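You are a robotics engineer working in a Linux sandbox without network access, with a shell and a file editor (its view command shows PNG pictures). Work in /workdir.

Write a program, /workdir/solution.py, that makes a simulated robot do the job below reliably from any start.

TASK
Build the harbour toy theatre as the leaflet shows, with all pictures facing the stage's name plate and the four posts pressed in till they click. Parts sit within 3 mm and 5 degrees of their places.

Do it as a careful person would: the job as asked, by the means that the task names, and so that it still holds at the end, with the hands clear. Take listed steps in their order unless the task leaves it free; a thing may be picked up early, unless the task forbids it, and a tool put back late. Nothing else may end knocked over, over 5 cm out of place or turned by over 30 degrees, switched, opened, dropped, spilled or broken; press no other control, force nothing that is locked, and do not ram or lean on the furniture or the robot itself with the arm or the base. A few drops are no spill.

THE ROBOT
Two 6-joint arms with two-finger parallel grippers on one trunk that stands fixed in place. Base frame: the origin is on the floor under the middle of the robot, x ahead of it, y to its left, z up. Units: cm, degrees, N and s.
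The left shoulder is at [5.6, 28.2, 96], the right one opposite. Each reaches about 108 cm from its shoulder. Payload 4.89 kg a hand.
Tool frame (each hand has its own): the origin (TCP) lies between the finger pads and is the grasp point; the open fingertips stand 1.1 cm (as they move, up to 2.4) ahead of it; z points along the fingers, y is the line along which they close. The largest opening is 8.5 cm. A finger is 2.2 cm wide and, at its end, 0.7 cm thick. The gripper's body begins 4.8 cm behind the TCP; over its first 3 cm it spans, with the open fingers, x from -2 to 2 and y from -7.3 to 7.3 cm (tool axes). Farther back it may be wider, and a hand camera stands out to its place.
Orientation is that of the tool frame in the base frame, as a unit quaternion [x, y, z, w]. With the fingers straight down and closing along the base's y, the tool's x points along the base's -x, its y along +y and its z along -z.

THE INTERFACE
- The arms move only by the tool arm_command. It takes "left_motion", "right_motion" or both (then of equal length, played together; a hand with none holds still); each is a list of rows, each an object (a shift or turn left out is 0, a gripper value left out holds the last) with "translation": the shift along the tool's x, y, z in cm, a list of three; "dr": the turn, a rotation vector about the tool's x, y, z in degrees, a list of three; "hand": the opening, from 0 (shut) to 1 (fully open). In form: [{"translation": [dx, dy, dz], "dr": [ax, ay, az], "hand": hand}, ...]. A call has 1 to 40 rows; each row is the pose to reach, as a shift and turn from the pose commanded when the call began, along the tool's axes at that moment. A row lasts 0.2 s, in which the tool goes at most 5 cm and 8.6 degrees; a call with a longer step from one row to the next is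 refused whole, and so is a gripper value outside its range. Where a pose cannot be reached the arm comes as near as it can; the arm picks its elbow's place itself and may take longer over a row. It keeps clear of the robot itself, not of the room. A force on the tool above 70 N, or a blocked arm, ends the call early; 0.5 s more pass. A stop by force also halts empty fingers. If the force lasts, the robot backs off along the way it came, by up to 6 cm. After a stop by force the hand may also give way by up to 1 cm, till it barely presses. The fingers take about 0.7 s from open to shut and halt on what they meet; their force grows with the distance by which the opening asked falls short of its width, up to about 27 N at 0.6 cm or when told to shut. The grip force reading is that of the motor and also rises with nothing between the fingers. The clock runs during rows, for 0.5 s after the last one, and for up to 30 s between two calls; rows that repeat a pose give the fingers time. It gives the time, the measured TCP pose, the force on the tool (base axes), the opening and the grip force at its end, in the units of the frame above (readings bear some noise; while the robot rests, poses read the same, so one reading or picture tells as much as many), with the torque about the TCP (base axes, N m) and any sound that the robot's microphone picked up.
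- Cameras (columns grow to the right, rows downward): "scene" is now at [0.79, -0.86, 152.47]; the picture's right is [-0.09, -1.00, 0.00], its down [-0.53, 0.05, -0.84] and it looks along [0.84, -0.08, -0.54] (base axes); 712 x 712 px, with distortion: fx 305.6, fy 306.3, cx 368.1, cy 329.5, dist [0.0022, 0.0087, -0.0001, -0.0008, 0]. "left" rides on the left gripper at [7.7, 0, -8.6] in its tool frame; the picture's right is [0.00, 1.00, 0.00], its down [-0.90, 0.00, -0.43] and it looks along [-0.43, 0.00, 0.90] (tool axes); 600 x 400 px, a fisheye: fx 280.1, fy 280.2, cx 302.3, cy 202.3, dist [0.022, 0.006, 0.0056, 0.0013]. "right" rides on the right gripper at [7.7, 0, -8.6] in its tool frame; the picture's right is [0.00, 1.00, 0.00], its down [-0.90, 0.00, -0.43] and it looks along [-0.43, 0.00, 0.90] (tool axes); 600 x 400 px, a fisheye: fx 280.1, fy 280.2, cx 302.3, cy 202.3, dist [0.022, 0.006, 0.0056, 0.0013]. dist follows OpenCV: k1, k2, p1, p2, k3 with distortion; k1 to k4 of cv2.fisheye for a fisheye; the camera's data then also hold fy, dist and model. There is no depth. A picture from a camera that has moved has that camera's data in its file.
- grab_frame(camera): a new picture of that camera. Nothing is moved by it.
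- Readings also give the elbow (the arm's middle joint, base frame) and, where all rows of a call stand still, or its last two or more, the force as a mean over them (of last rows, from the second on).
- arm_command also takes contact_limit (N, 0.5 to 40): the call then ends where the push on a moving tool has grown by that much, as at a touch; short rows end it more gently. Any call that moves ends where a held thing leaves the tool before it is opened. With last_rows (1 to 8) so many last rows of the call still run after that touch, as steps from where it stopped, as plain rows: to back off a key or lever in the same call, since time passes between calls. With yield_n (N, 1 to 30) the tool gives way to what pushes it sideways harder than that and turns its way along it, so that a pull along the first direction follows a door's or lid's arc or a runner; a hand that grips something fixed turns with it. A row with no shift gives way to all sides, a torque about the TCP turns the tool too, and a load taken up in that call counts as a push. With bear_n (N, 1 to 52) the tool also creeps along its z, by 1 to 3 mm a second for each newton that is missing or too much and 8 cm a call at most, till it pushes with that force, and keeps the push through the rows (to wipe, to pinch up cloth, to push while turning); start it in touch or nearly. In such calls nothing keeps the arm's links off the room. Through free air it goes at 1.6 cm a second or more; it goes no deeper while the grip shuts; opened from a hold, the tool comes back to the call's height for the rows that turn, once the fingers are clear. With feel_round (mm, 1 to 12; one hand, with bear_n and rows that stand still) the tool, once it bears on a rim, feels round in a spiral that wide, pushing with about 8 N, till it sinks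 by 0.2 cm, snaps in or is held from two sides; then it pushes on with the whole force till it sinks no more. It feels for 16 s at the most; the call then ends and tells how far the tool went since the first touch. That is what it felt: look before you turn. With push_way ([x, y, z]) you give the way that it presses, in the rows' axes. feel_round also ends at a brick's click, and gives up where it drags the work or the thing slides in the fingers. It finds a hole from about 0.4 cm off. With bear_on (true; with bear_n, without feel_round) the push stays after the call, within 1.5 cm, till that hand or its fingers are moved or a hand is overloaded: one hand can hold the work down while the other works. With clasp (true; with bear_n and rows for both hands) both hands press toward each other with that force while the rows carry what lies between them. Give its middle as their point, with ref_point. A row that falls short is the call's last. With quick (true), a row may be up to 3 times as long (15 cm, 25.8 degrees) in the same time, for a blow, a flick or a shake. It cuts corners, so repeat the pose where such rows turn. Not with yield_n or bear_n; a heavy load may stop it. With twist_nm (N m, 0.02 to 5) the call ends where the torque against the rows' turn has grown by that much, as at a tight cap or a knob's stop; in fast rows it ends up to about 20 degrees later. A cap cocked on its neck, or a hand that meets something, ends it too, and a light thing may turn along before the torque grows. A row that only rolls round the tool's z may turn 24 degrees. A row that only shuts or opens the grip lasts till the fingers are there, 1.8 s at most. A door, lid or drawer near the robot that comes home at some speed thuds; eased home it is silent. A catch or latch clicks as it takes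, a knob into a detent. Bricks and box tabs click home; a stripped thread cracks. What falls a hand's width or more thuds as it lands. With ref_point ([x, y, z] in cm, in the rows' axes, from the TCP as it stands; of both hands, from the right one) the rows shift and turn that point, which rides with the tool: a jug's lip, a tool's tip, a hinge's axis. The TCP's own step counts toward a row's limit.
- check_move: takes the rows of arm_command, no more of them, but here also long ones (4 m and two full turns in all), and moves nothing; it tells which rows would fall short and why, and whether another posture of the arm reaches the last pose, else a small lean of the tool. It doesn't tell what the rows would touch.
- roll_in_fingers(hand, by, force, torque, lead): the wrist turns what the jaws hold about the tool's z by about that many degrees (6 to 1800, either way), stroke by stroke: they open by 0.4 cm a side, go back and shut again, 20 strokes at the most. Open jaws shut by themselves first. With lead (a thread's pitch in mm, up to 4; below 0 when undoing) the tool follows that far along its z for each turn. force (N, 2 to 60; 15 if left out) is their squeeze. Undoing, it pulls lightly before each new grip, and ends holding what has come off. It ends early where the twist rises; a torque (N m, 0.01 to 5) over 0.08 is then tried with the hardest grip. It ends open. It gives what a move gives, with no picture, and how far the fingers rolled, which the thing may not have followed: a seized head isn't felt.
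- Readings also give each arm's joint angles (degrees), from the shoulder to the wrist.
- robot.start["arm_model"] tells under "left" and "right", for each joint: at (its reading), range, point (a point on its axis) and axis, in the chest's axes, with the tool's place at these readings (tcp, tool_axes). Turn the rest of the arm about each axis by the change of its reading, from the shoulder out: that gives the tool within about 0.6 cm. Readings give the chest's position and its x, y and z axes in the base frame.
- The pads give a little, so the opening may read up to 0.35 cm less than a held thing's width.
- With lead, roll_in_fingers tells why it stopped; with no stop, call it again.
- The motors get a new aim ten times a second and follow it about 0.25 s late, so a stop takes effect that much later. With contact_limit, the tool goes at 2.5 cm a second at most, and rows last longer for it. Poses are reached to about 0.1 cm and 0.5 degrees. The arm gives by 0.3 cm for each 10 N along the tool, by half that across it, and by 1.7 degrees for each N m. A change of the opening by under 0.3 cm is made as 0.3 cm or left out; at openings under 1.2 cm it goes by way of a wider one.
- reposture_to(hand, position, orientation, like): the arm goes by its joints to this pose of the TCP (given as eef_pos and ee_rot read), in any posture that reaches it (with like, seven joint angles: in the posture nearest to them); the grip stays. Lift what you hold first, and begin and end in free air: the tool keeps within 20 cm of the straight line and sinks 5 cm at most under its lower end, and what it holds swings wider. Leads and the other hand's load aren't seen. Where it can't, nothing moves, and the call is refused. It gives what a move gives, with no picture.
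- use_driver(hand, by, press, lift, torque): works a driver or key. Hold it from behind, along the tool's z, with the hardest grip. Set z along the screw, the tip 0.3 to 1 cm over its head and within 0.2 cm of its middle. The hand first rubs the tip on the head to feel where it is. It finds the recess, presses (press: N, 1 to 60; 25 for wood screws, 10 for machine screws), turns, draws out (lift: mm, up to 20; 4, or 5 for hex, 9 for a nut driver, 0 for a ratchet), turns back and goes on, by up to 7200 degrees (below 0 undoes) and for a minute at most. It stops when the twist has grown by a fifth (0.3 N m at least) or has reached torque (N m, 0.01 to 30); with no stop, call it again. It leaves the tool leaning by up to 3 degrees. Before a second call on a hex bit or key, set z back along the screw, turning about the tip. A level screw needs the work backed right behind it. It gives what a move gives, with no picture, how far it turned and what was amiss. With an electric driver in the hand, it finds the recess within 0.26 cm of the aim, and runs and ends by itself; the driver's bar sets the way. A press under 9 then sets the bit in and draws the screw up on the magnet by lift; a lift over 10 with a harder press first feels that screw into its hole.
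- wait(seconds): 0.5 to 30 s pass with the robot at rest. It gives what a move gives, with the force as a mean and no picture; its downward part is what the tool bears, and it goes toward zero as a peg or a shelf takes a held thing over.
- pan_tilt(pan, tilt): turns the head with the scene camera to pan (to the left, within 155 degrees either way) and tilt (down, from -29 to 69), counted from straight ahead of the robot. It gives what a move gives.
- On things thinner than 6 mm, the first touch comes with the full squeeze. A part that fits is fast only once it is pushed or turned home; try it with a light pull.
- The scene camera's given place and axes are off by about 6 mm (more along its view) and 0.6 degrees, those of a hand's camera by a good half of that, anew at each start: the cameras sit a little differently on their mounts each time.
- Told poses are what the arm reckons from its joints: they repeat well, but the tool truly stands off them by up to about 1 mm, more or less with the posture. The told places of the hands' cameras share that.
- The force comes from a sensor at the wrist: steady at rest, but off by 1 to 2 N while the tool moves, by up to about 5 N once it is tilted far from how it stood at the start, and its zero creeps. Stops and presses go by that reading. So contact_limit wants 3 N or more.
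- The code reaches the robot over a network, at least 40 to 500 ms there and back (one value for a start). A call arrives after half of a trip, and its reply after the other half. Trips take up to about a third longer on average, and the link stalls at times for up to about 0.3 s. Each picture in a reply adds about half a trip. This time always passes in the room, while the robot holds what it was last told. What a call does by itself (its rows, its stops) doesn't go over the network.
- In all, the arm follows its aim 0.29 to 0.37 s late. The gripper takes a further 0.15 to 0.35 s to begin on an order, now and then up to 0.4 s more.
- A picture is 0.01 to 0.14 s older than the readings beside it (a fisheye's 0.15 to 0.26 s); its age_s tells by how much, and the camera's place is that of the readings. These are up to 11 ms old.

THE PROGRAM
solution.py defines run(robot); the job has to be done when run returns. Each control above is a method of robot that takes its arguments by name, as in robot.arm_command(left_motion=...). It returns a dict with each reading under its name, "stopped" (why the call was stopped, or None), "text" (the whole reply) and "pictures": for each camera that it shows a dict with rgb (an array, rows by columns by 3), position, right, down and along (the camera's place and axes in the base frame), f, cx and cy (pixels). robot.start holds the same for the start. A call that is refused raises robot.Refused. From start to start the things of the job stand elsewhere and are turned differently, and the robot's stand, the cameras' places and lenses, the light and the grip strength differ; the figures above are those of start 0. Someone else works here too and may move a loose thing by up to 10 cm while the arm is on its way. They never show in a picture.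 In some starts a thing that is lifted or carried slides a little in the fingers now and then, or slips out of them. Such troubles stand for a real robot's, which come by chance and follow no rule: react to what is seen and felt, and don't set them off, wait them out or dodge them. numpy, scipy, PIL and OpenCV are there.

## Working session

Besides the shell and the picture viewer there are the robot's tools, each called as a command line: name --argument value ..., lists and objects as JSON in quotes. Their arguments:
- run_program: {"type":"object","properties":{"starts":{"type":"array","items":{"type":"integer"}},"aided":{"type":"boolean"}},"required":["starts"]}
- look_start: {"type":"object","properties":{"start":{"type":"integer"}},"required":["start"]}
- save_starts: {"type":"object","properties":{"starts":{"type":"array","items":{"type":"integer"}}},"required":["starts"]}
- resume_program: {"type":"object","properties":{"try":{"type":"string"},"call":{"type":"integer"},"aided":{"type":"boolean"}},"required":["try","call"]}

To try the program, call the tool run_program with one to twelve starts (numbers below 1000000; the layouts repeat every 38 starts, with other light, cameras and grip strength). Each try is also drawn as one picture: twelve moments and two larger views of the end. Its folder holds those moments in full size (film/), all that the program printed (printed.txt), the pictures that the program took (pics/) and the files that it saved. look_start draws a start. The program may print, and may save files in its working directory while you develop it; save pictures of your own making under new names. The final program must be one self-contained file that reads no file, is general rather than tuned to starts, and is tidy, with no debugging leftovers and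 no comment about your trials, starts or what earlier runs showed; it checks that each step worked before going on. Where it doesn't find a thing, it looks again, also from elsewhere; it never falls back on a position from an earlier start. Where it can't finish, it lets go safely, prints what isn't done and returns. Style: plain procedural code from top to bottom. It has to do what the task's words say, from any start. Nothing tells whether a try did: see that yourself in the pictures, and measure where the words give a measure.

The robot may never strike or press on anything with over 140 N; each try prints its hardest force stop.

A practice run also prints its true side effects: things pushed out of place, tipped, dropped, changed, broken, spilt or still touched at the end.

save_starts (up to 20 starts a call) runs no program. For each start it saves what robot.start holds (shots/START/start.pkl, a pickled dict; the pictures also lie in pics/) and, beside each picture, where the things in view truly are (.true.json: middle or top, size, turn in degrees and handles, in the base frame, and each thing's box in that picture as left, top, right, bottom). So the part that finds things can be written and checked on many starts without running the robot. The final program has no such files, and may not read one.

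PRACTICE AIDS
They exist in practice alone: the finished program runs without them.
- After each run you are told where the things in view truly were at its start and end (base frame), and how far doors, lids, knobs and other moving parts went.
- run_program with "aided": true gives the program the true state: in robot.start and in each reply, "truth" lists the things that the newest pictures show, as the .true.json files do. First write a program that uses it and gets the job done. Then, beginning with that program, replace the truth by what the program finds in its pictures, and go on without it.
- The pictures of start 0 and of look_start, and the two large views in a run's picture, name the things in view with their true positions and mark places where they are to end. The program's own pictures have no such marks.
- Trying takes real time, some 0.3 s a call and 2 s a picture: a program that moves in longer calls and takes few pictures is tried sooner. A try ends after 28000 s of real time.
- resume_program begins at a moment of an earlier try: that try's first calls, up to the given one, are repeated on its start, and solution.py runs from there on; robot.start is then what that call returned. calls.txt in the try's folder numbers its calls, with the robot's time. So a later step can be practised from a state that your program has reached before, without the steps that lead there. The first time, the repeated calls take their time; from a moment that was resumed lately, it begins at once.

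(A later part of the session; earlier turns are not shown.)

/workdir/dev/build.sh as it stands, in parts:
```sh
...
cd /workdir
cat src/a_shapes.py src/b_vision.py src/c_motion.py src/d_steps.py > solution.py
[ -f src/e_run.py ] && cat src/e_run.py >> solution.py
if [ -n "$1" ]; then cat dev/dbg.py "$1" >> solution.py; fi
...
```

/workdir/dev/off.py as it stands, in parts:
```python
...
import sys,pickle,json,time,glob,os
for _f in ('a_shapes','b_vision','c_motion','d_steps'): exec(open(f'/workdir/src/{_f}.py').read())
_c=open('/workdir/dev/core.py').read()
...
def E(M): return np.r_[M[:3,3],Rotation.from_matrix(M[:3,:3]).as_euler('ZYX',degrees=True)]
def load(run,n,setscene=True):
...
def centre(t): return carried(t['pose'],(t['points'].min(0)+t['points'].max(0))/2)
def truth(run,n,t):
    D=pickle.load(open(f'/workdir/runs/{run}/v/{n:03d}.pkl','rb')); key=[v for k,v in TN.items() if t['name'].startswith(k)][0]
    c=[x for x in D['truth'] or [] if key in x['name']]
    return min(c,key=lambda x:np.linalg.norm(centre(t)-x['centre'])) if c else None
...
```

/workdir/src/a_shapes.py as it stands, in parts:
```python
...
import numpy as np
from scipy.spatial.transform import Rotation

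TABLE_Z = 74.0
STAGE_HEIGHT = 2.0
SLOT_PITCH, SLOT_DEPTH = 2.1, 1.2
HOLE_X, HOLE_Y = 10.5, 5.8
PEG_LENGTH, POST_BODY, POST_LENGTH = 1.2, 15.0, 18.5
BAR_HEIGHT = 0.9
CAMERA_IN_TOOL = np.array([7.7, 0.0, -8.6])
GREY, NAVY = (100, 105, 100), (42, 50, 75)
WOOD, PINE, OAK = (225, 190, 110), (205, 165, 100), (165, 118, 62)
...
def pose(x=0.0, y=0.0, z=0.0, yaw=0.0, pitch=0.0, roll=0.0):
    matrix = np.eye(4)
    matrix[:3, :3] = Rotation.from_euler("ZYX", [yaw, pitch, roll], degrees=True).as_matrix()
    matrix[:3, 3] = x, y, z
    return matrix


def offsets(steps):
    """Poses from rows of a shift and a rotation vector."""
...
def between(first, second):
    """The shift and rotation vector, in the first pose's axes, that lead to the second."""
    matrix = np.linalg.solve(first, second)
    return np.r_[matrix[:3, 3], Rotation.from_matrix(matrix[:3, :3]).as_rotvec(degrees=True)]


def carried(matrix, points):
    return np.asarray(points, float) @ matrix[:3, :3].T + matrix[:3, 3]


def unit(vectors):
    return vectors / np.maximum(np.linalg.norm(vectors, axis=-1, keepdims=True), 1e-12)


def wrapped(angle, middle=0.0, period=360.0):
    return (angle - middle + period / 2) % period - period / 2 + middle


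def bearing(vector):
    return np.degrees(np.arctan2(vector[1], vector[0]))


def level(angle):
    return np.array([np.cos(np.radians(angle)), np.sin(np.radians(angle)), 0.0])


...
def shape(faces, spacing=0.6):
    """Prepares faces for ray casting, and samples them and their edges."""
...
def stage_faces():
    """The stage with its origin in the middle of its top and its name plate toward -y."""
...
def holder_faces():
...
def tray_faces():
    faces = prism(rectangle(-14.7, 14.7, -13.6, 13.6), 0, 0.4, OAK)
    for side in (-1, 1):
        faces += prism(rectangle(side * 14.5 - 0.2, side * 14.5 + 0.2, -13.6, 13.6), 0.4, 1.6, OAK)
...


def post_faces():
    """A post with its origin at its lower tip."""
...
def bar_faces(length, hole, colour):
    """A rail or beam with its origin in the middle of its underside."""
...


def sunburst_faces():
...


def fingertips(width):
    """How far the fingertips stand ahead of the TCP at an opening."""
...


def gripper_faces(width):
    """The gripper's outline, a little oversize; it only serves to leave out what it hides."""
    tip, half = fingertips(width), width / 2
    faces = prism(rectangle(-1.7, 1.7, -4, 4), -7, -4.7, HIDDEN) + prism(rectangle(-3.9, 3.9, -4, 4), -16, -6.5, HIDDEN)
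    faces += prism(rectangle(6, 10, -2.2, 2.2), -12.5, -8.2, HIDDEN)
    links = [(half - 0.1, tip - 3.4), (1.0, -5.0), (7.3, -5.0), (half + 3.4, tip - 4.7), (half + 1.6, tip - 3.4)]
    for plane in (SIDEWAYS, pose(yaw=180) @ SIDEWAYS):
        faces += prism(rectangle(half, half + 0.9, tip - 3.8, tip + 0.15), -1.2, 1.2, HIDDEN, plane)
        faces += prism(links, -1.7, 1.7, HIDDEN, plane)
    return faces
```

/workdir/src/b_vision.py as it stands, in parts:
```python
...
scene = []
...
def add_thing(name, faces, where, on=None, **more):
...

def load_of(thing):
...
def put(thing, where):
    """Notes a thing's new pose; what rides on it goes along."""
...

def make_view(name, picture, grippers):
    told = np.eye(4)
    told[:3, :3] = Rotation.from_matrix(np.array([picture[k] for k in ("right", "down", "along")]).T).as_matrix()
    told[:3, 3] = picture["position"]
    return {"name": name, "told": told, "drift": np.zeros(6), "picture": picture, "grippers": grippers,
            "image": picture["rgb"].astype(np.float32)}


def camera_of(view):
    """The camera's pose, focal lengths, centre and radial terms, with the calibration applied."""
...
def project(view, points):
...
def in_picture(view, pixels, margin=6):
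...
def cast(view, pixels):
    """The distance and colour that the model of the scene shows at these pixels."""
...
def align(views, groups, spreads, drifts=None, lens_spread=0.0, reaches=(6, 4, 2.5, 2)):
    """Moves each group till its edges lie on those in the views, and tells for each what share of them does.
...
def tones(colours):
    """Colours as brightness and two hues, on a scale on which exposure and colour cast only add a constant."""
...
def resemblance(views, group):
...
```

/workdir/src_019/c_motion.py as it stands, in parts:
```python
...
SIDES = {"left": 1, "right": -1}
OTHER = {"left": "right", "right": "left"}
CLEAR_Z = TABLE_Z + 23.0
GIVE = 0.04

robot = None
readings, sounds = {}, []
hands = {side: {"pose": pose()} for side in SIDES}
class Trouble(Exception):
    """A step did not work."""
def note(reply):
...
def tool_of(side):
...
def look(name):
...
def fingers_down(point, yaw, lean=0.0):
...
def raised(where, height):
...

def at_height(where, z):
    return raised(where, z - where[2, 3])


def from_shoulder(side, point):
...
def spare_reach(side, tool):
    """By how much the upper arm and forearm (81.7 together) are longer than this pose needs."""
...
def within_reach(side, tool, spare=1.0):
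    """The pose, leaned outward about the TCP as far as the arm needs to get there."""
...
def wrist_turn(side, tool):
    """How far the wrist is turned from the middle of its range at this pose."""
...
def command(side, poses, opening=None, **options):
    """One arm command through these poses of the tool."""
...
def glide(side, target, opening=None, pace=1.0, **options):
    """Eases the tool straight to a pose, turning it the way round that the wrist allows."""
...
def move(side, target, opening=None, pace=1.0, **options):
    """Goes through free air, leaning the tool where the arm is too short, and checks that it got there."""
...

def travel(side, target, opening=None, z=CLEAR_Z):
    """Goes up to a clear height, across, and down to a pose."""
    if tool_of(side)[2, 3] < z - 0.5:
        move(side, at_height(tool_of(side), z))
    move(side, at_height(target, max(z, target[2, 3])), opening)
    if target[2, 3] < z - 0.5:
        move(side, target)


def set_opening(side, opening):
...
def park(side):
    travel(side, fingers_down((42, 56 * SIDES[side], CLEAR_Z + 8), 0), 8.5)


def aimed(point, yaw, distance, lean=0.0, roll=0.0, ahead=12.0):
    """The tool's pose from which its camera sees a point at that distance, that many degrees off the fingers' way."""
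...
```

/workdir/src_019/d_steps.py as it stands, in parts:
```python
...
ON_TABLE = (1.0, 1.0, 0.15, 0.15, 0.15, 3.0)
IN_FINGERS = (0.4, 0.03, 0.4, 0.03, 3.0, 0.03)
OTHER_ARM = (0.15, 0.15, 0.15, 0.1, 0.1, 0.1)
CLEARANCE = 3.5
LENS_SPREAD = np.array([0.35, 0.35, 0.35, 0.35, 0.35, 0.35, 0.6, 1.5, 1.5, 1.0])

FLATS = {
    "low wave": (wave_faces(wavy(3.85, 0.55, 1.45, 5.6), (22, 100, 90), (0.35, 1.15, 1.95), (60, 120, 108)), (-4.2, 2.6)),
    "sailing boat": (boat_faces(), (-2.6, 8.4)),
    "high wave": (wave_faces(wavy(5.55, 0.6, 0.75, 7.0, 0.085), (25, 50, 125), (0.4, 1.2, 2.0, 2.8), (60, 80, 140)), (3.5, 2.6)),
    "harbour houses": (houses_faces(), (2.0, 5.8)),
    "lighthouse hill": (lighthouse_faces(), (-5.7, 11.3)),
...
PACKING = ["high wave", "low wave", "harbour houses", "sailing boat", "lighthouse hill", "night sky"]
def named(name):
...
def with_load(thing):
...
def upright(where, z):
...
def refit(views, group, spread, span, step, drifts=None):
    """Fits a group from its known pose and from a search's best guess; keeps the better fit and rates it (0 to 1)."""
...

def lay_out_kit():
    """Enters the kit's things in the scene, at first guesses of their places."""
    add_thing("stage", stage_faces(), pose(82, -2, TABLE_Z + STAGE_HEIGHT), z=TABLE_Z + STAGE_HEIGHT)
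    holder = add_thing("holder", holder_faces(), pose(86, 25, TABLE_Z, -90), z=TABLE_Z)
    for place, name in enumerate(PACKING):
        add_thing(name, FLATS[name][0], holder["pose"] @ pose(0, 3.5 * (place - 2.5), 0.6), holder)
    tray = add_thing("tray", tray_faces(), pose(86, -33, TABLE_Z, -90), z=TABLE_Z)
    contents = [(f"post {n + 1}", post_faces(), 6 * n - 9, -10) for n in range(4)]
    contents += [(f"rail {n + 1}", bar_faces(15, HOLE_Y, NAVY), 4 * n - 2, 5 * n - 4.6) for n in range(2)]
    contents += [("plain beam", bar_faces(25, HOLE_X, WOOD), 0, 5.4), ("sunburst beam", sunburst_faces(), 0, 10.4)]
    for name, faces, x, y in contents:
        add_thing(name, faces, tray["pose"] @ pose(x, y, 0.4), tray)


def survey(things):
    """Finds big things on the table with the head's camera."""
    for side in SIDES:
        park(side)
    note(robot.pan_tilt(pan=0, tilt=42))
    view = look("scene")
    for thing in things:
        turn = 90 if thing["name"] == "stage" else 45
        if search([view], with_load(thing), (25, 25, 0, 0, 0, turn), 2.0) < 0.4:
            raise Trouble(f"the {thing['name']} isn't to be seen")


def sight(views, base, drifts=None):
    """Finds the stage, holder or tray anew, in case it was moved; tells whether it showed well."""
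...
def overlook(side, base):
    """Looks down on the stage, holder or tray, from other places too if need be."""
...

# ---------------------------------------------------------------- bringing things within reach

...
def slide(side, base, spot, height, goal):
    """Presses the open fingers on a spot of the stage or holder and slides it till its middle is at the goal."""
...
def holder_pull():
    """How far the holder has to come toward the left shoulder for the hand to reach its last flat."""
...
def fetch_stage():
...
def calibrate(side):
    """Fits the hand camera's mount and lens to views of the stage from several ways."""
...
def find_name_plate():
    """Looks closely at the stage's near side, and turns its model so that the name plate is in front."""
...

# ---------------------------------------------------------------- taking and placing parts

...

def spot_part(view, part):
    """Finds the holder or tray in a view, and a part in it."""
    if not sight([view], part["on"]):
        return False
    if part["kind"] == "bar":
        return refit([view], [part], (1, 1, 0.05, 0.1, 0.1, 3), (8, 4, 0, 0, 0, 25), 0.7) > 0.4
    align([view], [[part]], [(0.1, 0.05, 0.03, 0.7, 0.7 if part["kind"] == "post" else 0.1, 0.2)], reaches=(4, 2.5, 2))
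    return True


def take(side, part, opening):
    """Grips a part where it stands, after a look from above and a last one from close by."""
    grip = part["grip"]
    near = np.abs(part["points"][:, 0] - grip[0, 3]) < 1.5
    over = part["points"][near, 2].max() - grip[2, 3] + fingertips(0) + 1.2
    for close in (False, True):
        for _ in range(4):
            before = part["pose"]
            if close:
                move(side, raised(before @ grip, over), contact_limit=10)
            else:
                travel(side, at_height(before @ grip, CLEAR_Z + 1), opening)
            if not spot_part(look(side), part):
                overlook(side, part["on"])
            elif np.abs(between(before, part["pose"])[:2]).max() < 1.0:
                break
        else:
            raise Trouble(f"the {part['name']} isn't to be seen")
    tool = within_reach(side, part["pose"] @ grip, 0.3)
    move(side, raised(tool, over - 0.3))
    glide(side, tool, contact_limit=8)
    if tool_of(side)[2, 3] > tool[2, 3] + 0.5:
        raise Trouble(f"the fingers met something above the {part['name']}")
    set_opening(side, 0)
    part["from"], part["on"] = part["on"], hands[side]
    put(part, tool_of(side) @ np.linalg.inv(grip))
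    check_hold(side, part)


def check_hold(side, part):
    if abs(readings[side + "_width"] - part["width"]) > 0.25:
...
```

View /workdir/dev/o.png

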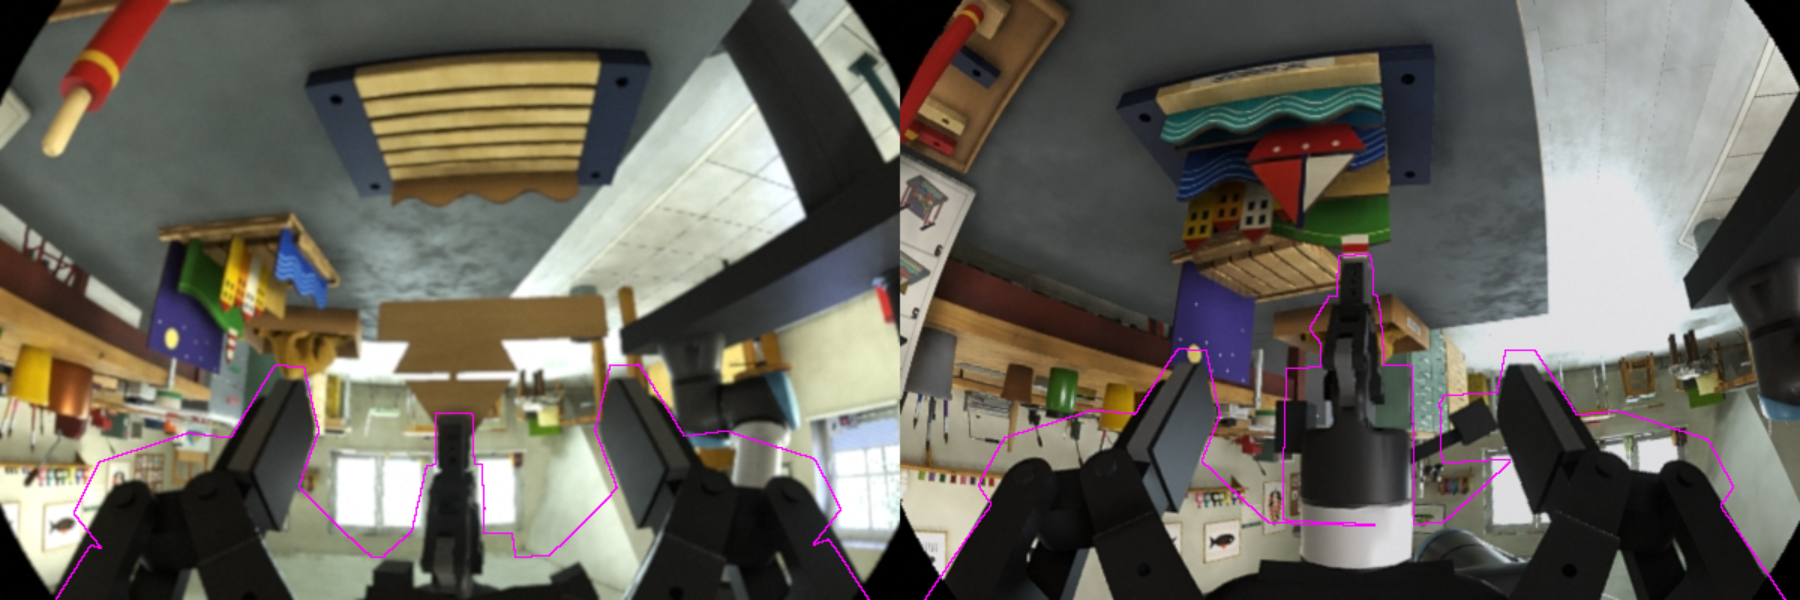

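```bash
cd /workdir && python3 - <<'EOF'
def sub(path, old, new, count=1):
    s=open(path).read(); assert old in s, old; open(path,'w').write(s.replace(old,new,count))
A='src/a_shapes.py'; B='src/b_vision.py'; C='src/c_motion.py'
sub(A,"from scipy.spatial.transform import Rotation","from scipy.spatial import KDTree\nfrom scipy.spatial.transform import Rotation")
sub(A,'''"""The gripper's outline, a little oversize; it only serves to leave out what it hides."""''','''"""The gripper's outline with its camera, a little oversize."""''')
sub(B,'''def make_view(''','''def surface(thing):
    """Points all over a thing, in its own axes."""
    return np.r_[thing["points"], thing["skin"][:, :3]]


def middle_of(thing):
    """The middle of a thing's surface, in its own axes."""
    return np.average(thing["skin"][:, :3], 0, np.linalg.norm(thing["skin"][:, 3:6], axis=1))


def heights(things):
    return np.concatenate([carried(thing["pose"], thing["points"])[:, 2] for thing in things])


def make_view(''')
s=open(B).read().rstrip('\n')
s+='''


def evidence(view, colours):
    """Half-size maps of how much better each colour explains a pixel than the known scene, and of the scene's distance."""
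    image = cv2.resize(view["image"], None, fx=0.5, fy=0.5, interpolation=cv2.INTER_AREA)
    pixels = np.indices(image.shape[:2])[::-1].reshape(2, -1).T * 2 + 0.5
    distance, expected = cast(view, pixels)
    distance = (distance * in_picture(view, pixels) * np.isfinite(expected[:, 0])).reshape(image.shape[:2])
    expected = np.nan_to_num(expected).reshape(image.shape)
    table = (expected == GREY).all(2) & (distance > 0) & (distance < 50)
    seen = tones(image * GREY / np.median(image[table], axis=0))

    def misfit(colour):
        lit = [(((seen - tones(colour * np.exp(light))) / (0.15, 0.1, 0.1)) ** 2).sum(2) + (light / 0.6) ** 2
               for light in np.arange(-1.25, 0.8, 0.25)]
        return np.log1p(np.min(lit, axis=0).clip(0, 12))

    known = np.full(distance.shape, np.log1p(12))
    for colour in np.unique(expected[distance > 0], axis=0):
        near = cv2.dilate((expected == colour).all(2).astype(np.uint8), np.ones((3, 3), np.uint8))
        known = np.where(near, np.minimum(known, misfit(colour)), known)
    return np.array([known - misfit(colour) for colour in colours]), distance


def evidence_at(view, maps, points):
    """Where points fall in a view's maps, whether they are in sight, and the way to the camera."""
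    column, row = (project(view, points) / 2 + 0.25).astype(int).T
    place = row.T.clip(0, maps[1].shape[0] - 1), column.T.clip(0, maps[1].shape[1] - 1)
    way = camera_of(view)[0][:3, 3] - points
    away = np.linalg.norm(way, axis=-1)
    return place, away < maps[1][place] + 0.5, way / away[..., None]


def likely_poses(views, part, point, radius):
    """Poses near a point in which a part that is not in the scene best explains what is new in the views."""
    random, middle = np.random.default_rng(0), middle_of(part)
    areas = np.linalg.norm(part["skin"][:, 3:6], axis=1)
    skin = part["skin"][np.searchsorted(np.cumsum(areas), (np.arange(240) + 0.5) * areas.sum() / 240)]
    spots, normals = skin[:, :3] - middle, unit(skin[:, 3:6])
    colours, tint = np.unique(skin[:, 6:], axis=0, return_inverse=True)
    maps = [evidence(view, colours) for view in views]

    def scores(poses, every=1):
        turns = poses[:, :3, :3].transpose(0, 2, 1)
        points, total = spots[::every] @ turns + poses[:, None, :3, 3], 0
        for view, both in zip(views, maps):
            place, in_sight, way = evidence_at(view, both, points)
            facing = (normals[::every] @ turns * way).sum(2).clip(0)
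            total = total + (both[0][(tint.ravel()[::every], *place)] * in_sight * facing).mean(1)
        return total - 0.5 * (TABLE_Z - points[..., 2].min(1)).clip(0)

    def climb(poses, sizes):
        for size in sizes:
            steps = random.normal(size=(len(poses) * 40, 6)) * (random.random((len(poses) * 40, 6)) < 0.5)
            steps[::40] = 0
            tried = np.repeat(poses, 40, 0) @ offsets(steps * size * (1, 1, 1, 9, 9, 9))
            rated = scores(tried, 3 if size > 0.5 else 1).reshape(-1, 40)
            poses = tried[rated.argmax(1) + 40 * np.arange(len(poses))]
        return poses, rated.max(1)

    def distinct(poses, rated, count, gap):
        order, kept = np.argsort(-rated), []
        marks = (spots[::20] @ poses[:, :3, :3].transpose(0, 2, 1) + poses[:, None, :3, 3])[order]
        while len(kept) < count and len(order):
            kept.append(poses[order[0]])
            far = np.linalg.norm(marks - marks[0], axis=2).mean(1) > gap
            order, marks = order[far], marks[far]
        return np.array(kept)

    anchors = np.c_[point[:2] + random.uniform(-radius, radius, (200000, 2)), TABLE_Z + 0.3 + 20 * random.random(200000) ** 3]
    support = 0
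    for view, both in zip(views, maps):
        place, in_sight, _ = evidence_at(view, both, anchors)
        support = support + both[0].max(0)[place] * in_sight
    anchors = anchors[random.choice(np.argsort(-support)[:int(3e6 / radius ** 2.5)], 24000)]
    poses = offsets(np.c_[anchors, np.zeros((len(anchors), 2)), random.uniform(0, 360, len(anchors))])
    resting = Rotation.create_group("O")[random.integers(24, size=len(poses) // 2)]
    poses[:, :3, :3] = poses[:, :3, :3] @ np.r_[resting.as_matrix(), Rotation.random(len(poses) // 2, random).as_matrix()]
    poses[:, :3, 3] -= np.einsum("nij,nj->ni", poses[:, :3, :3], random.choice(spots, len(poses)))
    rated = np.concatenate([scores(some, 3) for some in np.array_split(poses, 12)])
    poses = distinct(*climb(distinct(poses, rated, 48, 3.0), np.geomspace(2.5, 0.55, 14)), 6, 3.0)
    flips = np.array([pose(), pose(yaw=180), pose(pitch=180), pose(roll=180)])
    poses, rated = climb((poses[:, None] @ flips).reshape(-1, 4, 4), np.geomspace(1.5, 0.1, 20))
    return distinct(poses, rated, 8, 0.8) @ pose(*-middle)

'''
open(B,'w').write(s)
sub(C,'''CLEAR_Z = TABLE_Z + 23.0
GIVE = 0.04
''','''CLEARANCE = 3.5
GIVE = 0.04
''')
sub(C,'''def travel(side, target, opening=None, z=CLEAR_Z):
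    """Goes up to a clear height, across, and down to a pose."""
''','''def clear_z():
    """The height at which an empty hand passes over everything."""
    resting = [thing for thing in scene if not any(thing["on"] is hand for hand in hands.values())]
    return max(heights(resting).max() + 4, TABLE_Z + 23)


def travel(side, target, opening=None):
    """Goes up to a clear height, across, and down to a pose."""
    z = clear_z()
''')
sub(C,"CLEAR_Z + 8), 0), 8.5)","TABLE_Z + 31), 0), 8.5)")
sub(C,'''def at_height(''','''def backed(tool, distance):
    return tool @ pose(z=-distance)


def at_height(''')
s=open('src/d_steps.py').read()
s=s[:s.index('# ---------------------------------------------------------------- taking and placing parts')]
s=s.replace('CLEARANCE = 3.5\n','').replace('CLEAR_Z','clear_z()')
open('src/d_find.py','w').write(s)
EOF
rm src/d_steps.py
python3 - <<'EOF'
import os
os.chdir('/workdir')
def sub(path, old, new, count=1):
    s=open(path).read(); assert old in s, old; open(path,'w').write(s.replace(old,new,count))
D='src/d_find.py'
s=open(D).read()
a=s.index('def lay_out_kit'); b=s.index('def survey')
s=s[:a]+'''def add_part(name, kind, faces, where, on, pinch, width):
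    """Enters a part; it is held from above, with the fingertips at the pinch point."""
    grip = raised(fingers_down(pinch, 0), fingertips(width))
    add_thing(name, faces, on["pose"] @ where, on, kind=kind, usual=grip, thickness=width)


def lay_out_kit():
    """Enters the kit's things in the scene, at first guesses of their places."""
    add_thing("stage", stage_faces(), pose(82, -2, TABLE_Z + STAGE_HEIGHT), z=TABLE_Z + STAGE_HEIGHT)
    holder = add_thing("holder", holder_faces(), pose(86, 25, TABLE_Z, -90), z=TABLE_Z)
    for place, name in enumerate(PACKING):
        faces, (x, z) = FLATS[name]
        add_part(name, "flat", faces, pose(0, 3.5 * (place - 2.5), 0.6), holder, (x, 0, z), 0.4)
    tray = add_thing("tray", tray_faces(), pose(86, -33, TABLE_Z, -90), z=TABLE_Z)
    for n in range(4):
        add_part(f"post {n + 1}", "post", post_faces(), pose(6 * n - 9, -10, 0.4), tray, (0, 0, 11.9), 1.6)
    for n in range(2):
        add_part(f"rail {n + 1}", "bar", bar_faces(15, HOLE_Y, NAVY), pose(4 * n - 2, 5 * n - 4.6, 0.4), tray, (0, 0, 0), 2.0)
    add_part("plain beam", "bar", bar_faces(25, HOLE_X, WOOD), pose(0, 5.4, 0.4), tray, (0, 0, 0), 2.0)
    add_part("sunburst beam", "bar", sunburst_faces(), pose(0, 10.4, 0.4), tray, (0, -0.65, 1.3), 0.4)


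'''+s[b:]
s=s.replace('''# ---------------------------------------------------------------- bringing''','''def spot_part(view, part):
    """Finds what a part stands in, and the part, in a view from above; tells whether they showed well."""
    known = part["pose"]
    if part["on"] is None:
        views = part["views"] + [view]
        return refit(views, [part], np.array(FALLEN) / 4, (1, 1, 1, 0, 0, 0), 0.5) > 0.35
    if not sight([view], part["on"]):
        return False
    known = part["pose"]
    if part["kind"] == "post":
        align([view], [[part]], [(0.1, 0.05, 0.03, 0.7, 0.7, 0.2)], reaches=(4, 2.5, 2))
    elif part["kind"] == "bar" and refit([view], [part], (1, 1, 0.05, 0.1, 0.1, 3), (8, 4, 0, 0, 0, 25), 0.7) < 0.4:
        put(part, known)
        return False
    return True


def look_round(point, distance):
    """Three views of a point from different sides, with the nearer hand."""
    side = "left" if point[1] > 0 else "right"
    park(OTHER[side])
    views = []
    for lean, roll in ((5, -25), (28, 0), (5, 25)):
        tools = (aimed(point, bearing(from_shoulder(side, point)), distance + more, lean, roll, 5) for more in range(40))
        travel(side, next(tool for tool in tools if tool[2, 3] > clear_z()), 8.5)
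        views.append(look(side))
    return views


def find_in(views, part, point, radius):
    """Finds a part near a point, however it lies, and rates the fit."""
    scene[:] = [thing for thing in scene if thing is not part]
    guesses = likely_poses(views, part, point, radius)
    scene.append(part)
    fits = []
    for guess in guesses:
        put(part, guess)
        share = align(views, [[part]], [FALLEN], reaches=(4, 3, 2.5, 2))[0]
        fits.append(((share + resemblance(views, [part])) / 2 - 0.02 * len(fits), part["pose"]))
    rating, best = max(fits, key=lambda fit: fit[0])
    put(part, best)
    return rating


def settle(part):
    """Chooses among a found part's like poses, and takes the measuring error out if it lies flat on the table."""
    where, middle = part["pose"], pose(*middle_of(part))
    if part["kind"] == "post":
        where = where @ pose(yaw=bearing(where[2]))
    elif part["thickness"] == 2.0 and where[2, 2] < 0:
        where = where @ pose(z=BAR_HEIGHT, roll=180)
    put(part, where)
    up = where[2, :3]
    if up @ unit(up.round()) > np.cos(np.radians(2.5)) and heights([part]).min() < TABLE_Z + 0.3:
        put(part, where @ middle @ offsets(np.r_[0, 0, 0, np.degrees(np.cross(up.round(), up))]) @ np.linalg.inv(middle))
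        put(part, raised(part["pose"], TABLE_Z - heights([part]).min()))


def find_again(part):
    """Searches for a fallen or moved part, first where it was last known and then all over the table."""
    last = np.r_[carried(part["pose"], middle_of(part))[:2], TABLE_Z + 3]
    others = [np.array([x, y, TABLE_Z + 3]) for x in (58, 88) for y in (-45, -15, 15, 45)]
    for point in [last] + sorted(others, key=lambda other: np.linalg.norm(other - last)):
        find_in(look_round(point, 36), part, point, 22)
        point = carried(part["pose"], middle_of(part))
        part["views"] = look_round(point, 26)
        if find_in(part["views"], part, point, 8) > 0.45:
            return settle(part)
    raise Trouble(f"the {part['name']} isn't to be found")


# ---------------------------------------------------------------- bringing''')
s=s.replace('''    """Finds what a part stands in, and the part, in a view from above; tells whether they showed well."""
    known = part["pose"]
''','''    """Finds what a part stands in, and the part, in a view from above; tells whether they showed well."""
''')
s=s.replace("OTHER_ARM =","FALLEN = (1.0, 1.0, 1.0, 8.0, 8.0, 8.0)\nOTHER_ARM =")
s=s.replace('''        return refit(views, [part], np.array(FALLEN) / 4, (1, 1, 1, 0, 0, 0), 0.5) > 0.35
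''','''        rating = refit(views, [part], np.array(FALLEN) / 4, (1, 1, 1, 0, 0, 0), 0.5)
        settle(part)
        return rating > 0.35
''')
open(D,'w').write(s)
EOF
cat > src/e_parts.py <<'EOF'
# ---------------------------------------------------------------- choosing a grip

def obstacles(part, radius=30.0):
    """Points on the other things near a part."""
    points = np.concatenate([carried(thing["pose"], surface(thing)) for thing in scene if thing is not part])
    return points[np.linalg.norm(points[:, :2] - carried(part["pose"], middle_of(part))[:2], axis=1) < radius]


def room(tool, points, opening, width, margin=0.0, between_fingers=False):
    """How much farther the gripper can come along its z before it meets any of the points."""
    x, y, z = ((points - tool[:3, 3]) @ tool[:3, :3]).T
    tip, aside, beyond = fingertips(width), np.abs(x) - margin, np.abs(y) - opening / 2 - margin
    finger = (beyond > -0.15) | (not between_fingers)
    zones = [finger & (aside < 1.25) & (beyond < 0.8), finger & (aside < 2.0) & (np.abs(y) < 7.4 + margin),
             np.hypot(x, y) < 4.2 + margin, np.hypot(x - 7, y) < 3.5 + margin, np.hypot(x, y) < 7]
    return (z - np.select(zones, [tip, tip - 3.3 - 0.72 * (beyond - 1.6).clip(0), -4.6, -7, -20], -99)).min()


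def table_room(tool, opening, width):
    """The same for the table."""
    tip, half = fingertips(width), opening / 2
    corners = [(x * a, y * b, c) for a, b, c in ((1.1, half + 0.7, tip), (2, half + 3.4, tip - 4.7), (2, 7.3, -4.8))
               for x in (-1, 1) for y in (-1, 1)]
    return (carried(tool, corners + [(9.5, 0, -7.5)])[:, 2].min() - TABLE_Z) / -tool[2, 2]


def pinches(part):
    """Grips across a part's thin axes that point more or less down, with the fingertips just at it, and their widths."""
    for roll, pitch in itertools.product((0,) if part["kind"] == "post" else (0, 90), range(0, 360, 15)):
        frame = pose(roll=roll) @ pose(pitch=pitch)
        local = surface(part) @ frame[:3, :3]
        if (part["pose"] @ frame)[2, 2] > -0.62:
            continue
        for x in np.arange(local[:, 0].min() + 1.0, local[:, 0].max() - 0.9, 0.8):
            band = local[np.abs(local[:, 0] - x) < 1.15]
            band = band[band[:, 2] < band[:, 2].min() + 3.0]
            low, high = band[:, 1].min(), band[:, 1].max()
            sides = [band[(np.abs(band[:, 1] - y) < 0.1 + 0.03 * (high - low)) & (np.abs(band[:, 0] - x) < 0.5), 2]
                     for y in (low, high)]
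            if high - low < 7.8 and all(len(side) for side in sides):
                grip = frame @ pose(x, (low + high) / 2, max(side.min() for side in sides) - fingertips(high - low))
                yield from ((grip @ pose(yaw=yaw), high - low) for yaw in (0, 180))


def seat_for(side, part, grip):
    """The wrist's turn at the stage with this grip, and the one of the part's like seats that suits it."""
    turns = [abs(wrist_turn(side, named("stage")["pose"] @ seat @ grip)) for seat in part["seats"]]
    best = 0 if part["kind"] == "post" and turns[0] < 155 else np.argmin(turns)
    return turns[best], part["seats"][best]


def usual_grips(side, part):
    """The grips with which this hand can place the part, the easiest first."""
    ways = [(seat_for(side, part, grip)[0], grip) for grip in (part["usual"], part["usual"] @ pose(yaw=180))]
    return [grip for turn, grip in sorted(ways, key=lambda way: way[0]) if turn < 158]


def free_spot(side):
    return np.array([59.0, named("stage")["pose"][1, 3] + 27 * SIDES[side], TABLE_Z + 30])


def handover(side, part, grip, width):
    """The other hand's grip and the part's pose for passing it on, with the hands meeting like a V; None if there is none."""
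    giver, ways = carried(grip, surface(shape(gripper_faces(width + 1), 1.0))), []
    for other in usual_grips(OTHER[side], part):
        half = np.arccos(np.clip(grip[:3, 2] @ other[:3, 2], -1, 1)) / 2
        if 20 < np.degrees(half) < 62 and room(other, giver, part["thickness"] + 2.4, part["thickness"], 0.2) > 0.3:
            downs = [(0, -SIDES[hand] * np.sin(half), -np.cos(half)) for hand in (side, OTHER[side])]
            turn = Rotation.align_vectors(downs, [grip[:3, 2], other[:3, 2]])[0].as_rotvec(degrees=True)
            for yaw in (0, -20, 20):
                where = pose(*free_spot(side), yaw) @ offsets(np.r_[0, 0, 0, turn]) @ pose(*-grip[:3, 3])
                strain = max(abs(wrist_turn(side, where @ grip)), abs(wrist_turn(OTHER[side], where @ other)), 130)
                ways += [(strain + abs(yaw) / 2, other, where)] * int(strain < 155)
    return min(ways, key=lambda way: way[0])[1:] if ways else None


def choose_grasp(part, random):
    """The best way to take a part as it lies: the hand, the grip, its width and the opening; None if there is none."""
    others, own, plans = obstacles(part), carried(part["pose"], surface(part)), []
    deep = min(part["points"][np.abs(part["points"][:, 0] - part["usual"][0, 3]) < 1.2, 2].max()
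               - carried(part["usual"], (0, 0, fingertips(part["thickness"])))[2], 6)
    usual = [(backed(part["usual"] @ pose(yaw=yaw), deep), part["thickness"]) for yaw in (0, 180)]
    for number, (grip, width) in enumerate(usual + list(pinches(part))):
        tool, most = part["pose"] @ grip, deep if number < 2 else 3.0
        for opening in (min(width + 1.4, 8.5), width + 0.6) if tool[2, 2] < -0.62 else ():
            depth = min(most, table_room(tool, opening, width), room(tool, others, opening, width),
                        room(tool, own, opening, width, 0, True))
            if depth > (0.6 * min(most, 3) if number < 2 else 0.25 if part["kind"] == "flat" and width > 1 else 0.6):
                lever = np.linalg.norm((middle_of(part) - grip[:3, 3]) @ grip[:3, :2])
                merit = min(depth, 2) - lever / 5 - width / 6 - 3 * tool[2, 2] + 0.7 * (opening - width)
                plans.append((merit + 10 * (number < 2) + random(), number < 2, backed(grip, -depth), width, opening))
                break
    last_resort = None
    for _, is_usual, grip, width, opening in sorted(plans, key=lambda plan: -plan[0]):
        tool = part["pose"] @ grip
        for side in sorted(SIDES, key=lambda side: -SIDES[side] * tool[1, 3]):
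            if abs(wrist_turn(side, tool)) < 150 and spare_reach(side, tool) > (-6 if is_usual and deep > 2 else 0.3):
                if seat_for(side, part, grip)[0] < 158 if is_usual else handover(side, part, grip, width):
                    return side, grip, width, opening
                last_resort = last_resort or (side, grip, width, opening)
    return last_resort


# ---------------------------------------------------------------- taking parts

def check_hold(side, part):
    if abs(readings[side + "_width"] - part["width"]) > 0.25 + 0.05 * part["width"]:
        raise Trouble(f"the {part['name']} isn't in the fingers")


def standoff(part, grip):
    """How far back from a grip the fingertips are just clear of the part."""
    x, _, z = carried(np.linalg.inv(grip), surface(part)).T
    return fingertips(0) - z[np.abs(x) < 1.5].min()


def close_on(side, part, grip, width):
    """Shuts the fingers on a part, and notes how they hold it."""
    grip = backed(grip, -between(part["pose"] @ grip, tool_of(side))[2])
    advance = fingertips(width) - fingertips(readings[side + "_width"]) if readings["stopped"] else 0
    command(side, [backed(tool_of(side), advance)] * 6, 0)
    part["width"], part["grip"] = width, backed(grip, advance)
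    check_hold(side, part)
    part["on"] = hands[side]
    put(part, tool_of(side) @ np.linalg.inv(part["grip"]))


def take(side, part, grip, width, opening):
    """Grips a part after a look from above and a last one from close by; tells whether it was still in place."""
    over, in_holder = standoff(part, grip), part["on"] is named("holder")
    tool = part["pose"] @ grip
    travel(side, backed(tool, np.clip((tool[2, 3] - clear_z() - 1) / tool[2, 2], over + 1.2, 28)), 3.0 if in_holder else opening)
    for close in (False, True):
        before = part["pose"]
        if close:
            move(side, backed(before @ grip, over + 1.2), contact_limit=10)
        if not spot_part(look(side), part):
            raise Trouble(f"the {part['name']} isn't where it was seen")
        if np.linalg.norm(between(before @ grip, part["pose"] @ grip) / (1, 1, 1, 6, 6, 6)) > 1.0:
            return False
    tool = within_reach(side, part["pose"] @ grip, 0.3)
    move(side, backed(tool, over + 0.8))
    if in_holder:
        move(side, backed(tool, over - 0.8), contact_limit=8)
        set_opening(side, opening)
    glide(side, backed(tool, -0.8 * (over < 1.3)), contact_limit=5 if over < 1.3 else 8)
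    if between(tool_of(side), tool)[2] > 0.5:
        raise Trouble(f"the fingers met something above the {part['name']}")
    close_on(side, part, grip, width)
    return True


def nudge(part):
    """Presses the fingertips on a part that can't be gripped where it lies, and draws it toward free table."""
    own, others = carried(part["pose"], surface(part)), obstacles(part)
    middle = carried(part["pose"], middle_of(part))
    side = "left" if middle[1] > 0 else "right"
    walls = KDTree(np.r_[others[others[:, 2] > own[:, 2].min() + 0.25], [(0, 0, 0)]])

    def merit(shift):
        gaps = [min(walls.query(own + share * shift)[0].min(), 2.5) for share in (0.33, 0.67, 1)]
        return sum(gaps) - 0.1 * np.linalg.norm((middle + shift - free_spot(side))[:2])

    shift = max((length * level(angle) for length in (2, 6) for angle in range(0, 360, 20)), key=merit)
    yaw = wrapped(bearing(part["pose"][:, 0]), bearing(from_shoulder(side, middle)), 180)
    for point in sorted(own[::5], key=lambda point: np.linalg.norm((point - middle)[:2])):
        tool = within_reach(side, raised(fingers_down(point, yaw), 10))
        tool = backed(tool, -room(tool, own, 0, 0))
        if room(tool, others, 0, 0) > 0.3:
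            travel(side, backed(tool, 2), 0)
            glide(side, backed(tool, -1), contact_limit=5)
            command(side, [pose(*shift * n / 10) @ raised(tool_of(side), -0.2) for n in range(11)])
            put(part, pose(*shift) @ part["pose"])
            return glide(side, raised(tool_of(side), 5))
    raise Trouble(f"the {part['name']} lies where the fingers can't get at it")


def floor_along(part, start, end):
    """The height at which a held part clears everything near its straight way between two points."""
    points, way = obstacles(part, 200), (end - start)[:2]
    along = ((points[:, :2] - start[:2]) @ way / max(way @ way, 1e-6)).clip(0, 1)
    size = np.linalg.norm(part["points"] - part["grip"][:3, 3], axis=1).max()
    near = np.linalg.norm(points[:, :2] - start[:2] - along[:, None] * way, axis=1) < size + 1
    return points[near, 2].max(initial=TABLE_Z) + CLEARANCE


def rise(side, part, floor):
    """Raises the held part till it is no lower than that."""
    for _ in range(2):
        if heights([part]).min() < floor - 0.5:
            move(side, raised(tool_of(side), floor - heights([part]).min()))
    check_hold(side, part)


def lift(side, part, source):
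    """Draws the held part out of where it stood; a flat leaves the holder over the low flats in front of it."""
    move(side, backed(tool_of(side), 2.0), pace=0.4)
    check_hold(side, part)
    if source is named("holder"):
        ahead = [other for other in load_of(source) if between(part["pose"], other["pose"])[1] < -1]
        rise(side, part, heights(ahead + [source]).max() + CLEARANCE)
        move(side, pose(*-12 * source["pose"][:3, 1]) @ tool_of(side))


def to_free_spot(side, part):
    spot = free_spot(side)
    rise(side, part, floor_along(part, tool_of(side)[:3, 3], spot))
    move(side, pose(*(spot - tool_of(side)[:3, 3])[:2], max(spot[2] - tool_of(side)[2, 3], 0)) @ tool_of(side))


def put_down(side, part):
    """Lays the held part on free table."""
    to_free_spot(side, part)
    lowest = min(heights([part]).min(), tool_of(side)[2, 3] - fingertips(0))
    move(side, raised(tool_of(side), TABLE_Z + 3 - lowest))
    glide(side, raised(tool_of(side), -3), contact_limit=5)
    set_opening(side, min(part["width"] + 2, 8.5))
    part["on"] = None
    move(side, backed(tool_of(side), standoff(part, part["grip"]) + 2))


def fit_in_hand(views, side, part):
    """Fits the held part to the views; it can only have slid and turned between the pads."""
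    squared, axes = tool_of(side) @ np.linalg.inv(part["grip"]), np.abs(part["grip"][:3, 1]).round()
    free = np.r_[1 - axes, axes]
    spread = 0.03 + free * np.repeat((0.4, 3.0), 3)
    put(part, squared @ offsets(between(squared, part["pose"]) * free))
    if refit(views, [part], spread, free * np.repeat((2, 20), 3), 0.4) < 0.33:
        raise Trouble(f"the {part['name']} isn't to be seen in the fingers")
    return spread


def hand_over(side, part, grip, where):
    """Passes the held part to the other hand, which takes it with the given grip."""
    other, over, opening = OTHER[side], standoff(part, grip), part["width"] + 1.5
    to_free_spot(side, part)
    move(side, where @ part["grip"])
    travel(other, backed(part["pose"] @ grip, over + 12), part["thickness"] + 2.4)
    for distance in (6, 1.5):
        check_hold(side, part)
        fit_in_hand([look(side), look(other)], side, part)
        move(other, backed(part["pose"] @ grip, over + distance))
    fit_in_hand([look(side), look(other)], side, part)
    move(other, backed(part["pose"] @ grip, over + 0.8))
    move(other, part["pose"] @ grip, contact_limit=8)
    close_on(other, part, grip, part["thickness"])
    set_opening(side, min(opening, 8.5))
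    move(side, backed(tool_of(side), 12))
    park(side)


def fetch(part, random):
    """Gets a part into a hand with its usual grip, and tells which hand that is."""
    for _ in range(8):
        source = part["on"]
        if source is None and not part["views"]:
            find_again(part)
        if source is not None and part["kind"] != "bar":
            side = "left" if part["kind"] == "flat" else "right"
            grip = usual_grips(side, part)[0] if part["kind"] == "flat" else part["usual"]
            plan = side, grip, part["thickness"], 1.5 if part["kind"] == "flat" else 3.5
        else:
            plan = choose_grasp(part, random)
        if plan is None:
            nudge(part)
        elif take(plan[0], part, *plan[1:]):
            side, grip, width = plan[:3]
            lift(side, part, source)
            if grip[2, 2] < -0.999 and abs(grip[0, 3] - part["usual"][0, 3]) < 1e-3 and seat_for(side, part, grip)[0] < 158:
                return side
            passing = handover(side, part, grip, width)
            if passing:
                hand_over(side, part, *passing)
                return OTHER[side]
            put_down(side, part)
        else:
            continue
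        part["views"] = []
    raise Trouble(f"the {part['name']} can't be gripped")


# ---------------------------------------------------------------- placing parts

def watch(side, point, facing):
    """Holds a hand's camera beside a point, as squarely to the facing as its side of the table allows."""
    def squareness(angle):
        cosine = np.cos(np.radians(angle - facing))
        return abs(cosine) + 0.1 * cosine - 0.002 * abs(abs(angle) - 115)

    angle = max(SIDES[side] * np.arange(70, 146, 5), key=squareness)
    tool = fingers_down((0, 0, 0), angle - 180, 45)
    tool[:3, 3] = np.r_[point[:2], max(clear_z() + 3, point[2] + 12)] + 30 * level(angle) - tool[:3, :3] @ CAMERA_IN_TOOL
    travel(side, tool, 8.5)


def measure(side, part):
    """Fits the stage and the held part to pictures from both hands."""
    check_hold(side, part)
    stage, views, drifts = named("stage"), [look(side), look(OTHER[side])], [np.zeros(6), OTHER_ARM]
    if not sight(views, stage, drifts):
        raise Trouble("the stage isn't where it was seen")
    align(views, [[stage], [part]], [ON_TABLE, fit_in_hand(views, side, part)], drifts, reaches=(3, 2))


def seat_of(part):
    return named("stage")["pose"] @ part["seat"]


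def tool_for(side, part, height):
    """The tool's pose that holds the part that high over its seat."""
    return raised(seat_of(part), height) @ np.linalg.solve(part["pose"], tool_of(side))


def off_seat(part):
    return between(seat_of(part), part["pose"])


def carry(side, part):
    """Brings the held part over its seat, and the other hand's camera to watch it."""
    goal = seat_of(part)
    floor = floor_along(part, tool_of(side)[:3, 3], (goal @ part["grip"])[:3, 3])
    rise(side, part, floor)
    move(side, tool_for(side, part, floor - goal[2, 3]))
    lower = heights(with_load(named("stage"))).max() + CLEARANCE
    if lower < floor - 1:
        move(side, tool_for(side, part, lower - goal[2, 3]))
    watch(OTHER[side], (goal @ part["grip"])[:3, 3], bearing(-goal[:, 1]))


def upward_force(side):
    return readings[side + "_mean force"][2]


def start_in(side, part):
    """Feeds the held part into the mouth of its seat, feeling about if it catches; tells whether it went in."""
    move(side, tool_for(side, part, part["depth"] + 0.3))
    above, idle = pose(*(seat_of(part) - part["pose"])[:2, 3]) @ tool_of(side), np.array(readings[side + "_mean force"])
    command(side, [raised(above, -drop) for drop in (0, 0.2, 0.4, 0.55, 0.7, 0.8, 0.8, 0.8, 0.8)])
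    if np.linalg.norm(readings[side + "_mean force"] - idle) > 2.5:
        pressed, axes = tool_of(side), named("stage")["pose"][:3, :2]
        path = [0.3 * min(n / 8, 1) * axes @ level(45 * n)[:2] for n in range(1, 17)] + [np.zeros(3)] * 3
        command(side, [pose(*shift) @ pressed for shift in path])
    return upward_force(side) - idle[2] < 6


def ease(side):
    """Takes back the push that the arm's give still holds."""
    for _ in range(3):
        if upward_force(side) > 4:
            command(side, [raised(tool_of(side), GIVE * upward_force(side))] * 4)


def clicked():
    return any("snap" in sound or "click" in sound for sound in sounds)


def is_seated(part):
    miss, ends = off_seat(part), np.abs(part["points"][:, 0]).max()
    return abs(miss[1]) < 0.3 and miss[2] + ends * np.radians(abs(miss[4])) < 0.6


def push_home(side, part):
    """Pushes the held part down into its seat; tells whether it is in."""
    glide(side, raised(tool_of(side), -off_seat(part)[2] - 0.2), pace=0.2)
    if part["kind"] == "post":
        for _ in range(16):
            if not clicked() and upward_force(side) < 52:
                command(side, [raised(tool_of(side), -0.3)] * 5)
        ease(side)
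        return clicked()
    ease(side)
    measure(side, part)
    return is_seated(part)


def place(side, part):
    """Sets the held part into its seat and lets go once it is in; a flat is let go narrowly, so that it stays upright."""
    measure(side, part)
    sounds.clear()
    for _ in range(4):
        move(side, tool_for(side, part, part["depth"] + 0.8), contact_limit=10)
        measure(side, part)
        if start_in(side, part) and push_home(side, part):
            break
        glide(side, raised(tool_of(side), part["depth"] + 1.5 - off_seat(part)[2]), pace=0.4)
        measure(side, part)
    else:
        raise Trouble(f"the {part['name']} doesn't go into its place")
    set_opening(side, part["width"] + 1.0)
    if part["kind"] == "flat":
        set_opening(side, part["width"] + 0.35)
    part["on"] = named("stage")
    put(part, seat_of(part))
    move(side, raised(tool_of(side), standoff(part, part["grip"]) + 2), pace=0.5)


def let_go():
    """Lays down what the hands hold, notes what they have lost, and takes them out of the way."""
    for side in SIDES:
        for part in load_of(hands[side]):
            try:
                check_hold(side, part)
                put_down(side, part)
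            except (Trouble, robot.Refused):
                put(part, pose(*part["pose"][:2, 3], TABLE_Z))
            part["on"], part["views"] = None, []
    for side in SIDES:
        set_opening(side, min(readings[side + "_width"] + 1, 8.5))
        glide(side, within_reach(side, backed(tool_of(side), 4)))
        park(side)


def install(name, seats):
    """Takes a part and sets it into a seat; after a mishap it finds the part again and starts over."""
    part, random = named(name), np.random.default_rng(0)
    part.update(seats=seats, depth=POST_LENGTH - PEG_LENGTH - seats[0][2, 3] if part["kind"] == "bar" else PEG_LENGTH)
    for attempt in range(6):
        try:
            side = fetch(part, lambda: 0.2 * attempt * random.normal())
            part["seat"] = seat_for(side, part, part["grip"])[1]
            carry(side, part)
            return place(side, part)
        except (Trouble, robot.Refused) as trouble:
            if part["on"] is named("stage"):
                return let_go()
            print(f"{trouble}; trying the {name} again")
            let_go()
            part["views"] = []
            if attempt > 1:
                part["on"] = None
            elif part["on"] is not None and not spot_part(overlook("left" if part["kind"] == "flat" else "right", part["on"]), part):
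                part["on"] = None
    raise Trouble(f"the {name} can't be set in its place")


def straighten(name):
    """Stands a tall flat upright in its slot again, by closing the fingers loosely round its top."""
    flat = named(name)
    grip = usual_grips("left", flat)[0]
    tool = backed(flat["pose"] @ grip, standoff(flat, grip) - 1.2)
    travel("left", backed(tool, 2.5), flat["thickness"] + 0.125 * flat["points"][:, 2].max())
    glide("left", tool, contact_limit=5)
    set_opening("left", flat["thickness"] + 0.35)
    move("left", backed(tool, 4), pace=0.5)


# ---------------------------------------------------------------- the job

def start_up(the_robot):
    global robot
    robot = the_robot
    note(robot.start)
    lay_out_kit()
    survey([named(name) for name in ("holder", "tray", "stage")])
    view = overlook("right", named("tray"))
    for part in load_of(named("tray"))[4:]:
        spot_part(view, part)
    park("right")
    overlook("left", named("holder"))
    overlook("left", named("stage"))
    fetch_stage()
    for side in SIDES:
        calibrate(side)
        park(side)
    find_name_plate()


def pull_holder():
    holder = named("holder")
    holder["home"] = holder["pose"][:2, 3]
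    for _ in range(3):
        pull = holder_pull()
        if np.linalg.norm(pull) < 0.3:
            return
        slide("left", holder, (0, -4, 0), 1.9, holder["pose"][:2, 3] + pull + 0.7 * unit(pull))


def return_holder():
    holder = named("holder")
    for _ in range(3):
        if np.linalg.norm(holder["home"] - holder["pose"][:2, 3]) < 1.5:
            return
        slide("left", holder, (0, 0, 0), 1.9, holder["home"])


def steps():
    stage, tray = named("stage"), named("tray")
    out = [(install, name, [pose(0, (slot - 2.5) * SLOT_PITCH, -SLOT_DEPTH)]) for slot, name in enumerate(FLATS)]
    out.insert(4, (pull_holder,))
    out += [(return_holder,), (park, "left")]
    holes = sorted(itertools.product((-HOLE_X, HOLE_X), (-HOLE_Y, HOLE_Y)),
                   key=lambda hole: -np.linalg.norm(carried(stage["pose"], (*hole, 0)) - tray["pose"][:3, 3]))
    out += [(install, f"post {n + 1}", [pose(x, y, -PEG_LENGTH, yaw + 180 * (x > 0)) for yaw in (0, 180)])
            for n, (x, y) in enumerate(holes)]
    out += [(park, "right")] + [(straighten, name) for name in ("sailing boat", "lighthouse hill", "night sky")] + [(park, "left")]
    out += [(install, f"rail {n + 1}", [pose(x, 0, POST_BODY, yaw) for yaw in (90, -90)]) for n, x in enumerate((-HOLE_X, HOLE_X))]
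    out += [(install, "sunburst beam", [pose(0, -HOLE_Y, POST_BODY + BAR_HEIGHT)]),
            (install, "plain beam", [pose(0, HOLE_Y, POST_BODY + BAR_HEIGHT, yaw) for yaw in (0, 180)])]
    return out + [(park, "left"), (park, "right")]
EOF
sed -i 's#src/d_steps.py > solution.py#src/d_find.py src/e_parts.py > solution.py#; s#src/e_run.py#src/f_run.py#g' dev/build.sh
sed -i "s/'c_motion','d_steps')/'c_motion','d_find','e_parts')/" dev/off.py
sed -i '/^IN_FINGERS/d' src/d_find.py
sed -i 's/kind=kind, usual=grip, thickness=width)/kind=kind, usual=grip, thickness=width, views=[])/' src/d_find.py
cat > dev/t12.py <<'EOF'
exec(open('/workdir/dev/off.py').read())
for run,ns,name in (('018_start8',(140,141),'high wave'),('018_start5',(371,372),'rail 1'),('019_start15',(385,386),'rail 1'),('019_start18',(429,430),'sunburst beam')):
    views=[load(run,n) for n in ns]; part=named(name); part['on']=None; t=time.time()
    r=find_in(views,part,centre(part),22); settle(part)
    print(run,round(float(r),2),centre(part),E(part['pose'])[3:],{k:v for k,v in (truth(run,ns[-1],part) or {}).items() if k in('centre','yaw','tilt')},round(time.time()-t,1))
    part['seats']=[pose()]; t=time.time(); p=choose_grasp(part,lambda:0); print('   ',p and (p[0],E(p[1]),p[2:],E(part['pose']@p[1])),round(time.time()-t,1))
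EOF
python3 dev/t12.py
```

```text
018_start8 0.77 [67.91 15.08 74.2 ] [-139.67   -0.    -90.  ] {'centre': [67.8, 15.2, 74.2], 'yaw': -140.0, 'tilt': 90} 3.7
    ('left', array([  -0.5 ,   -1.54,    3.08, -180.  ,    0.  ,   90.  ]), (np.float64(6.162116289524984), np.float64(7.562116289524983)), array([  68.08,   15.66,   75.74,   40.33,    0.  , -180.  ])) 0.3
018_start5 0.65 [ 66.64 -10.36  77.02] [ 23.82  13.73 -82.03] {'centre': [66.9, -10.0, 75.0], 'yaw': -158.0, 'tilt': 90} 3.1
    ('right', array([ -4.19,  -0.58,   0.45, 165.  ,   0.  ,  90.  ]), (np.float64(0.9000000000000005), np.float64(2.3000000000000003)), array([  63.08,  -12.02,   78.57, -158.24,    1.14,  172.26])) 1.0
019_start15 0.81 [ 79.08 -12.05  74.4 ] [176.    -0.14  -8.52] {'centre': [79.2, -12.0, 74.4], 'yaw': 176.0, 'tilt': 0} 3.3
    ('right', array([ -0.  ,   0.  ,   2.72,   0.  ,   0.  , 180.  ]), (2.0, 2.6), array([ 79.06, -12.38,  76.65, 176.  ,  -0.14, 171.48])) 0.4
019_start18 0.62 [ 96.77 -33.52  76.88] [-90.71  -0.46   1.98] {'centre': [96.8, -33.5, 76.6], 'yaw': -91.0, 'tilt': 0} 3.0
    ('right', array([  0.  ,  -0.65,   3.75, 180.  ,   0.  , 180.  ]), (0.4, 1.7999999999999998), array([ 96.07, -33.5 ,  78.36,  89.29,   0.46, 178.02])) 0.2
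```

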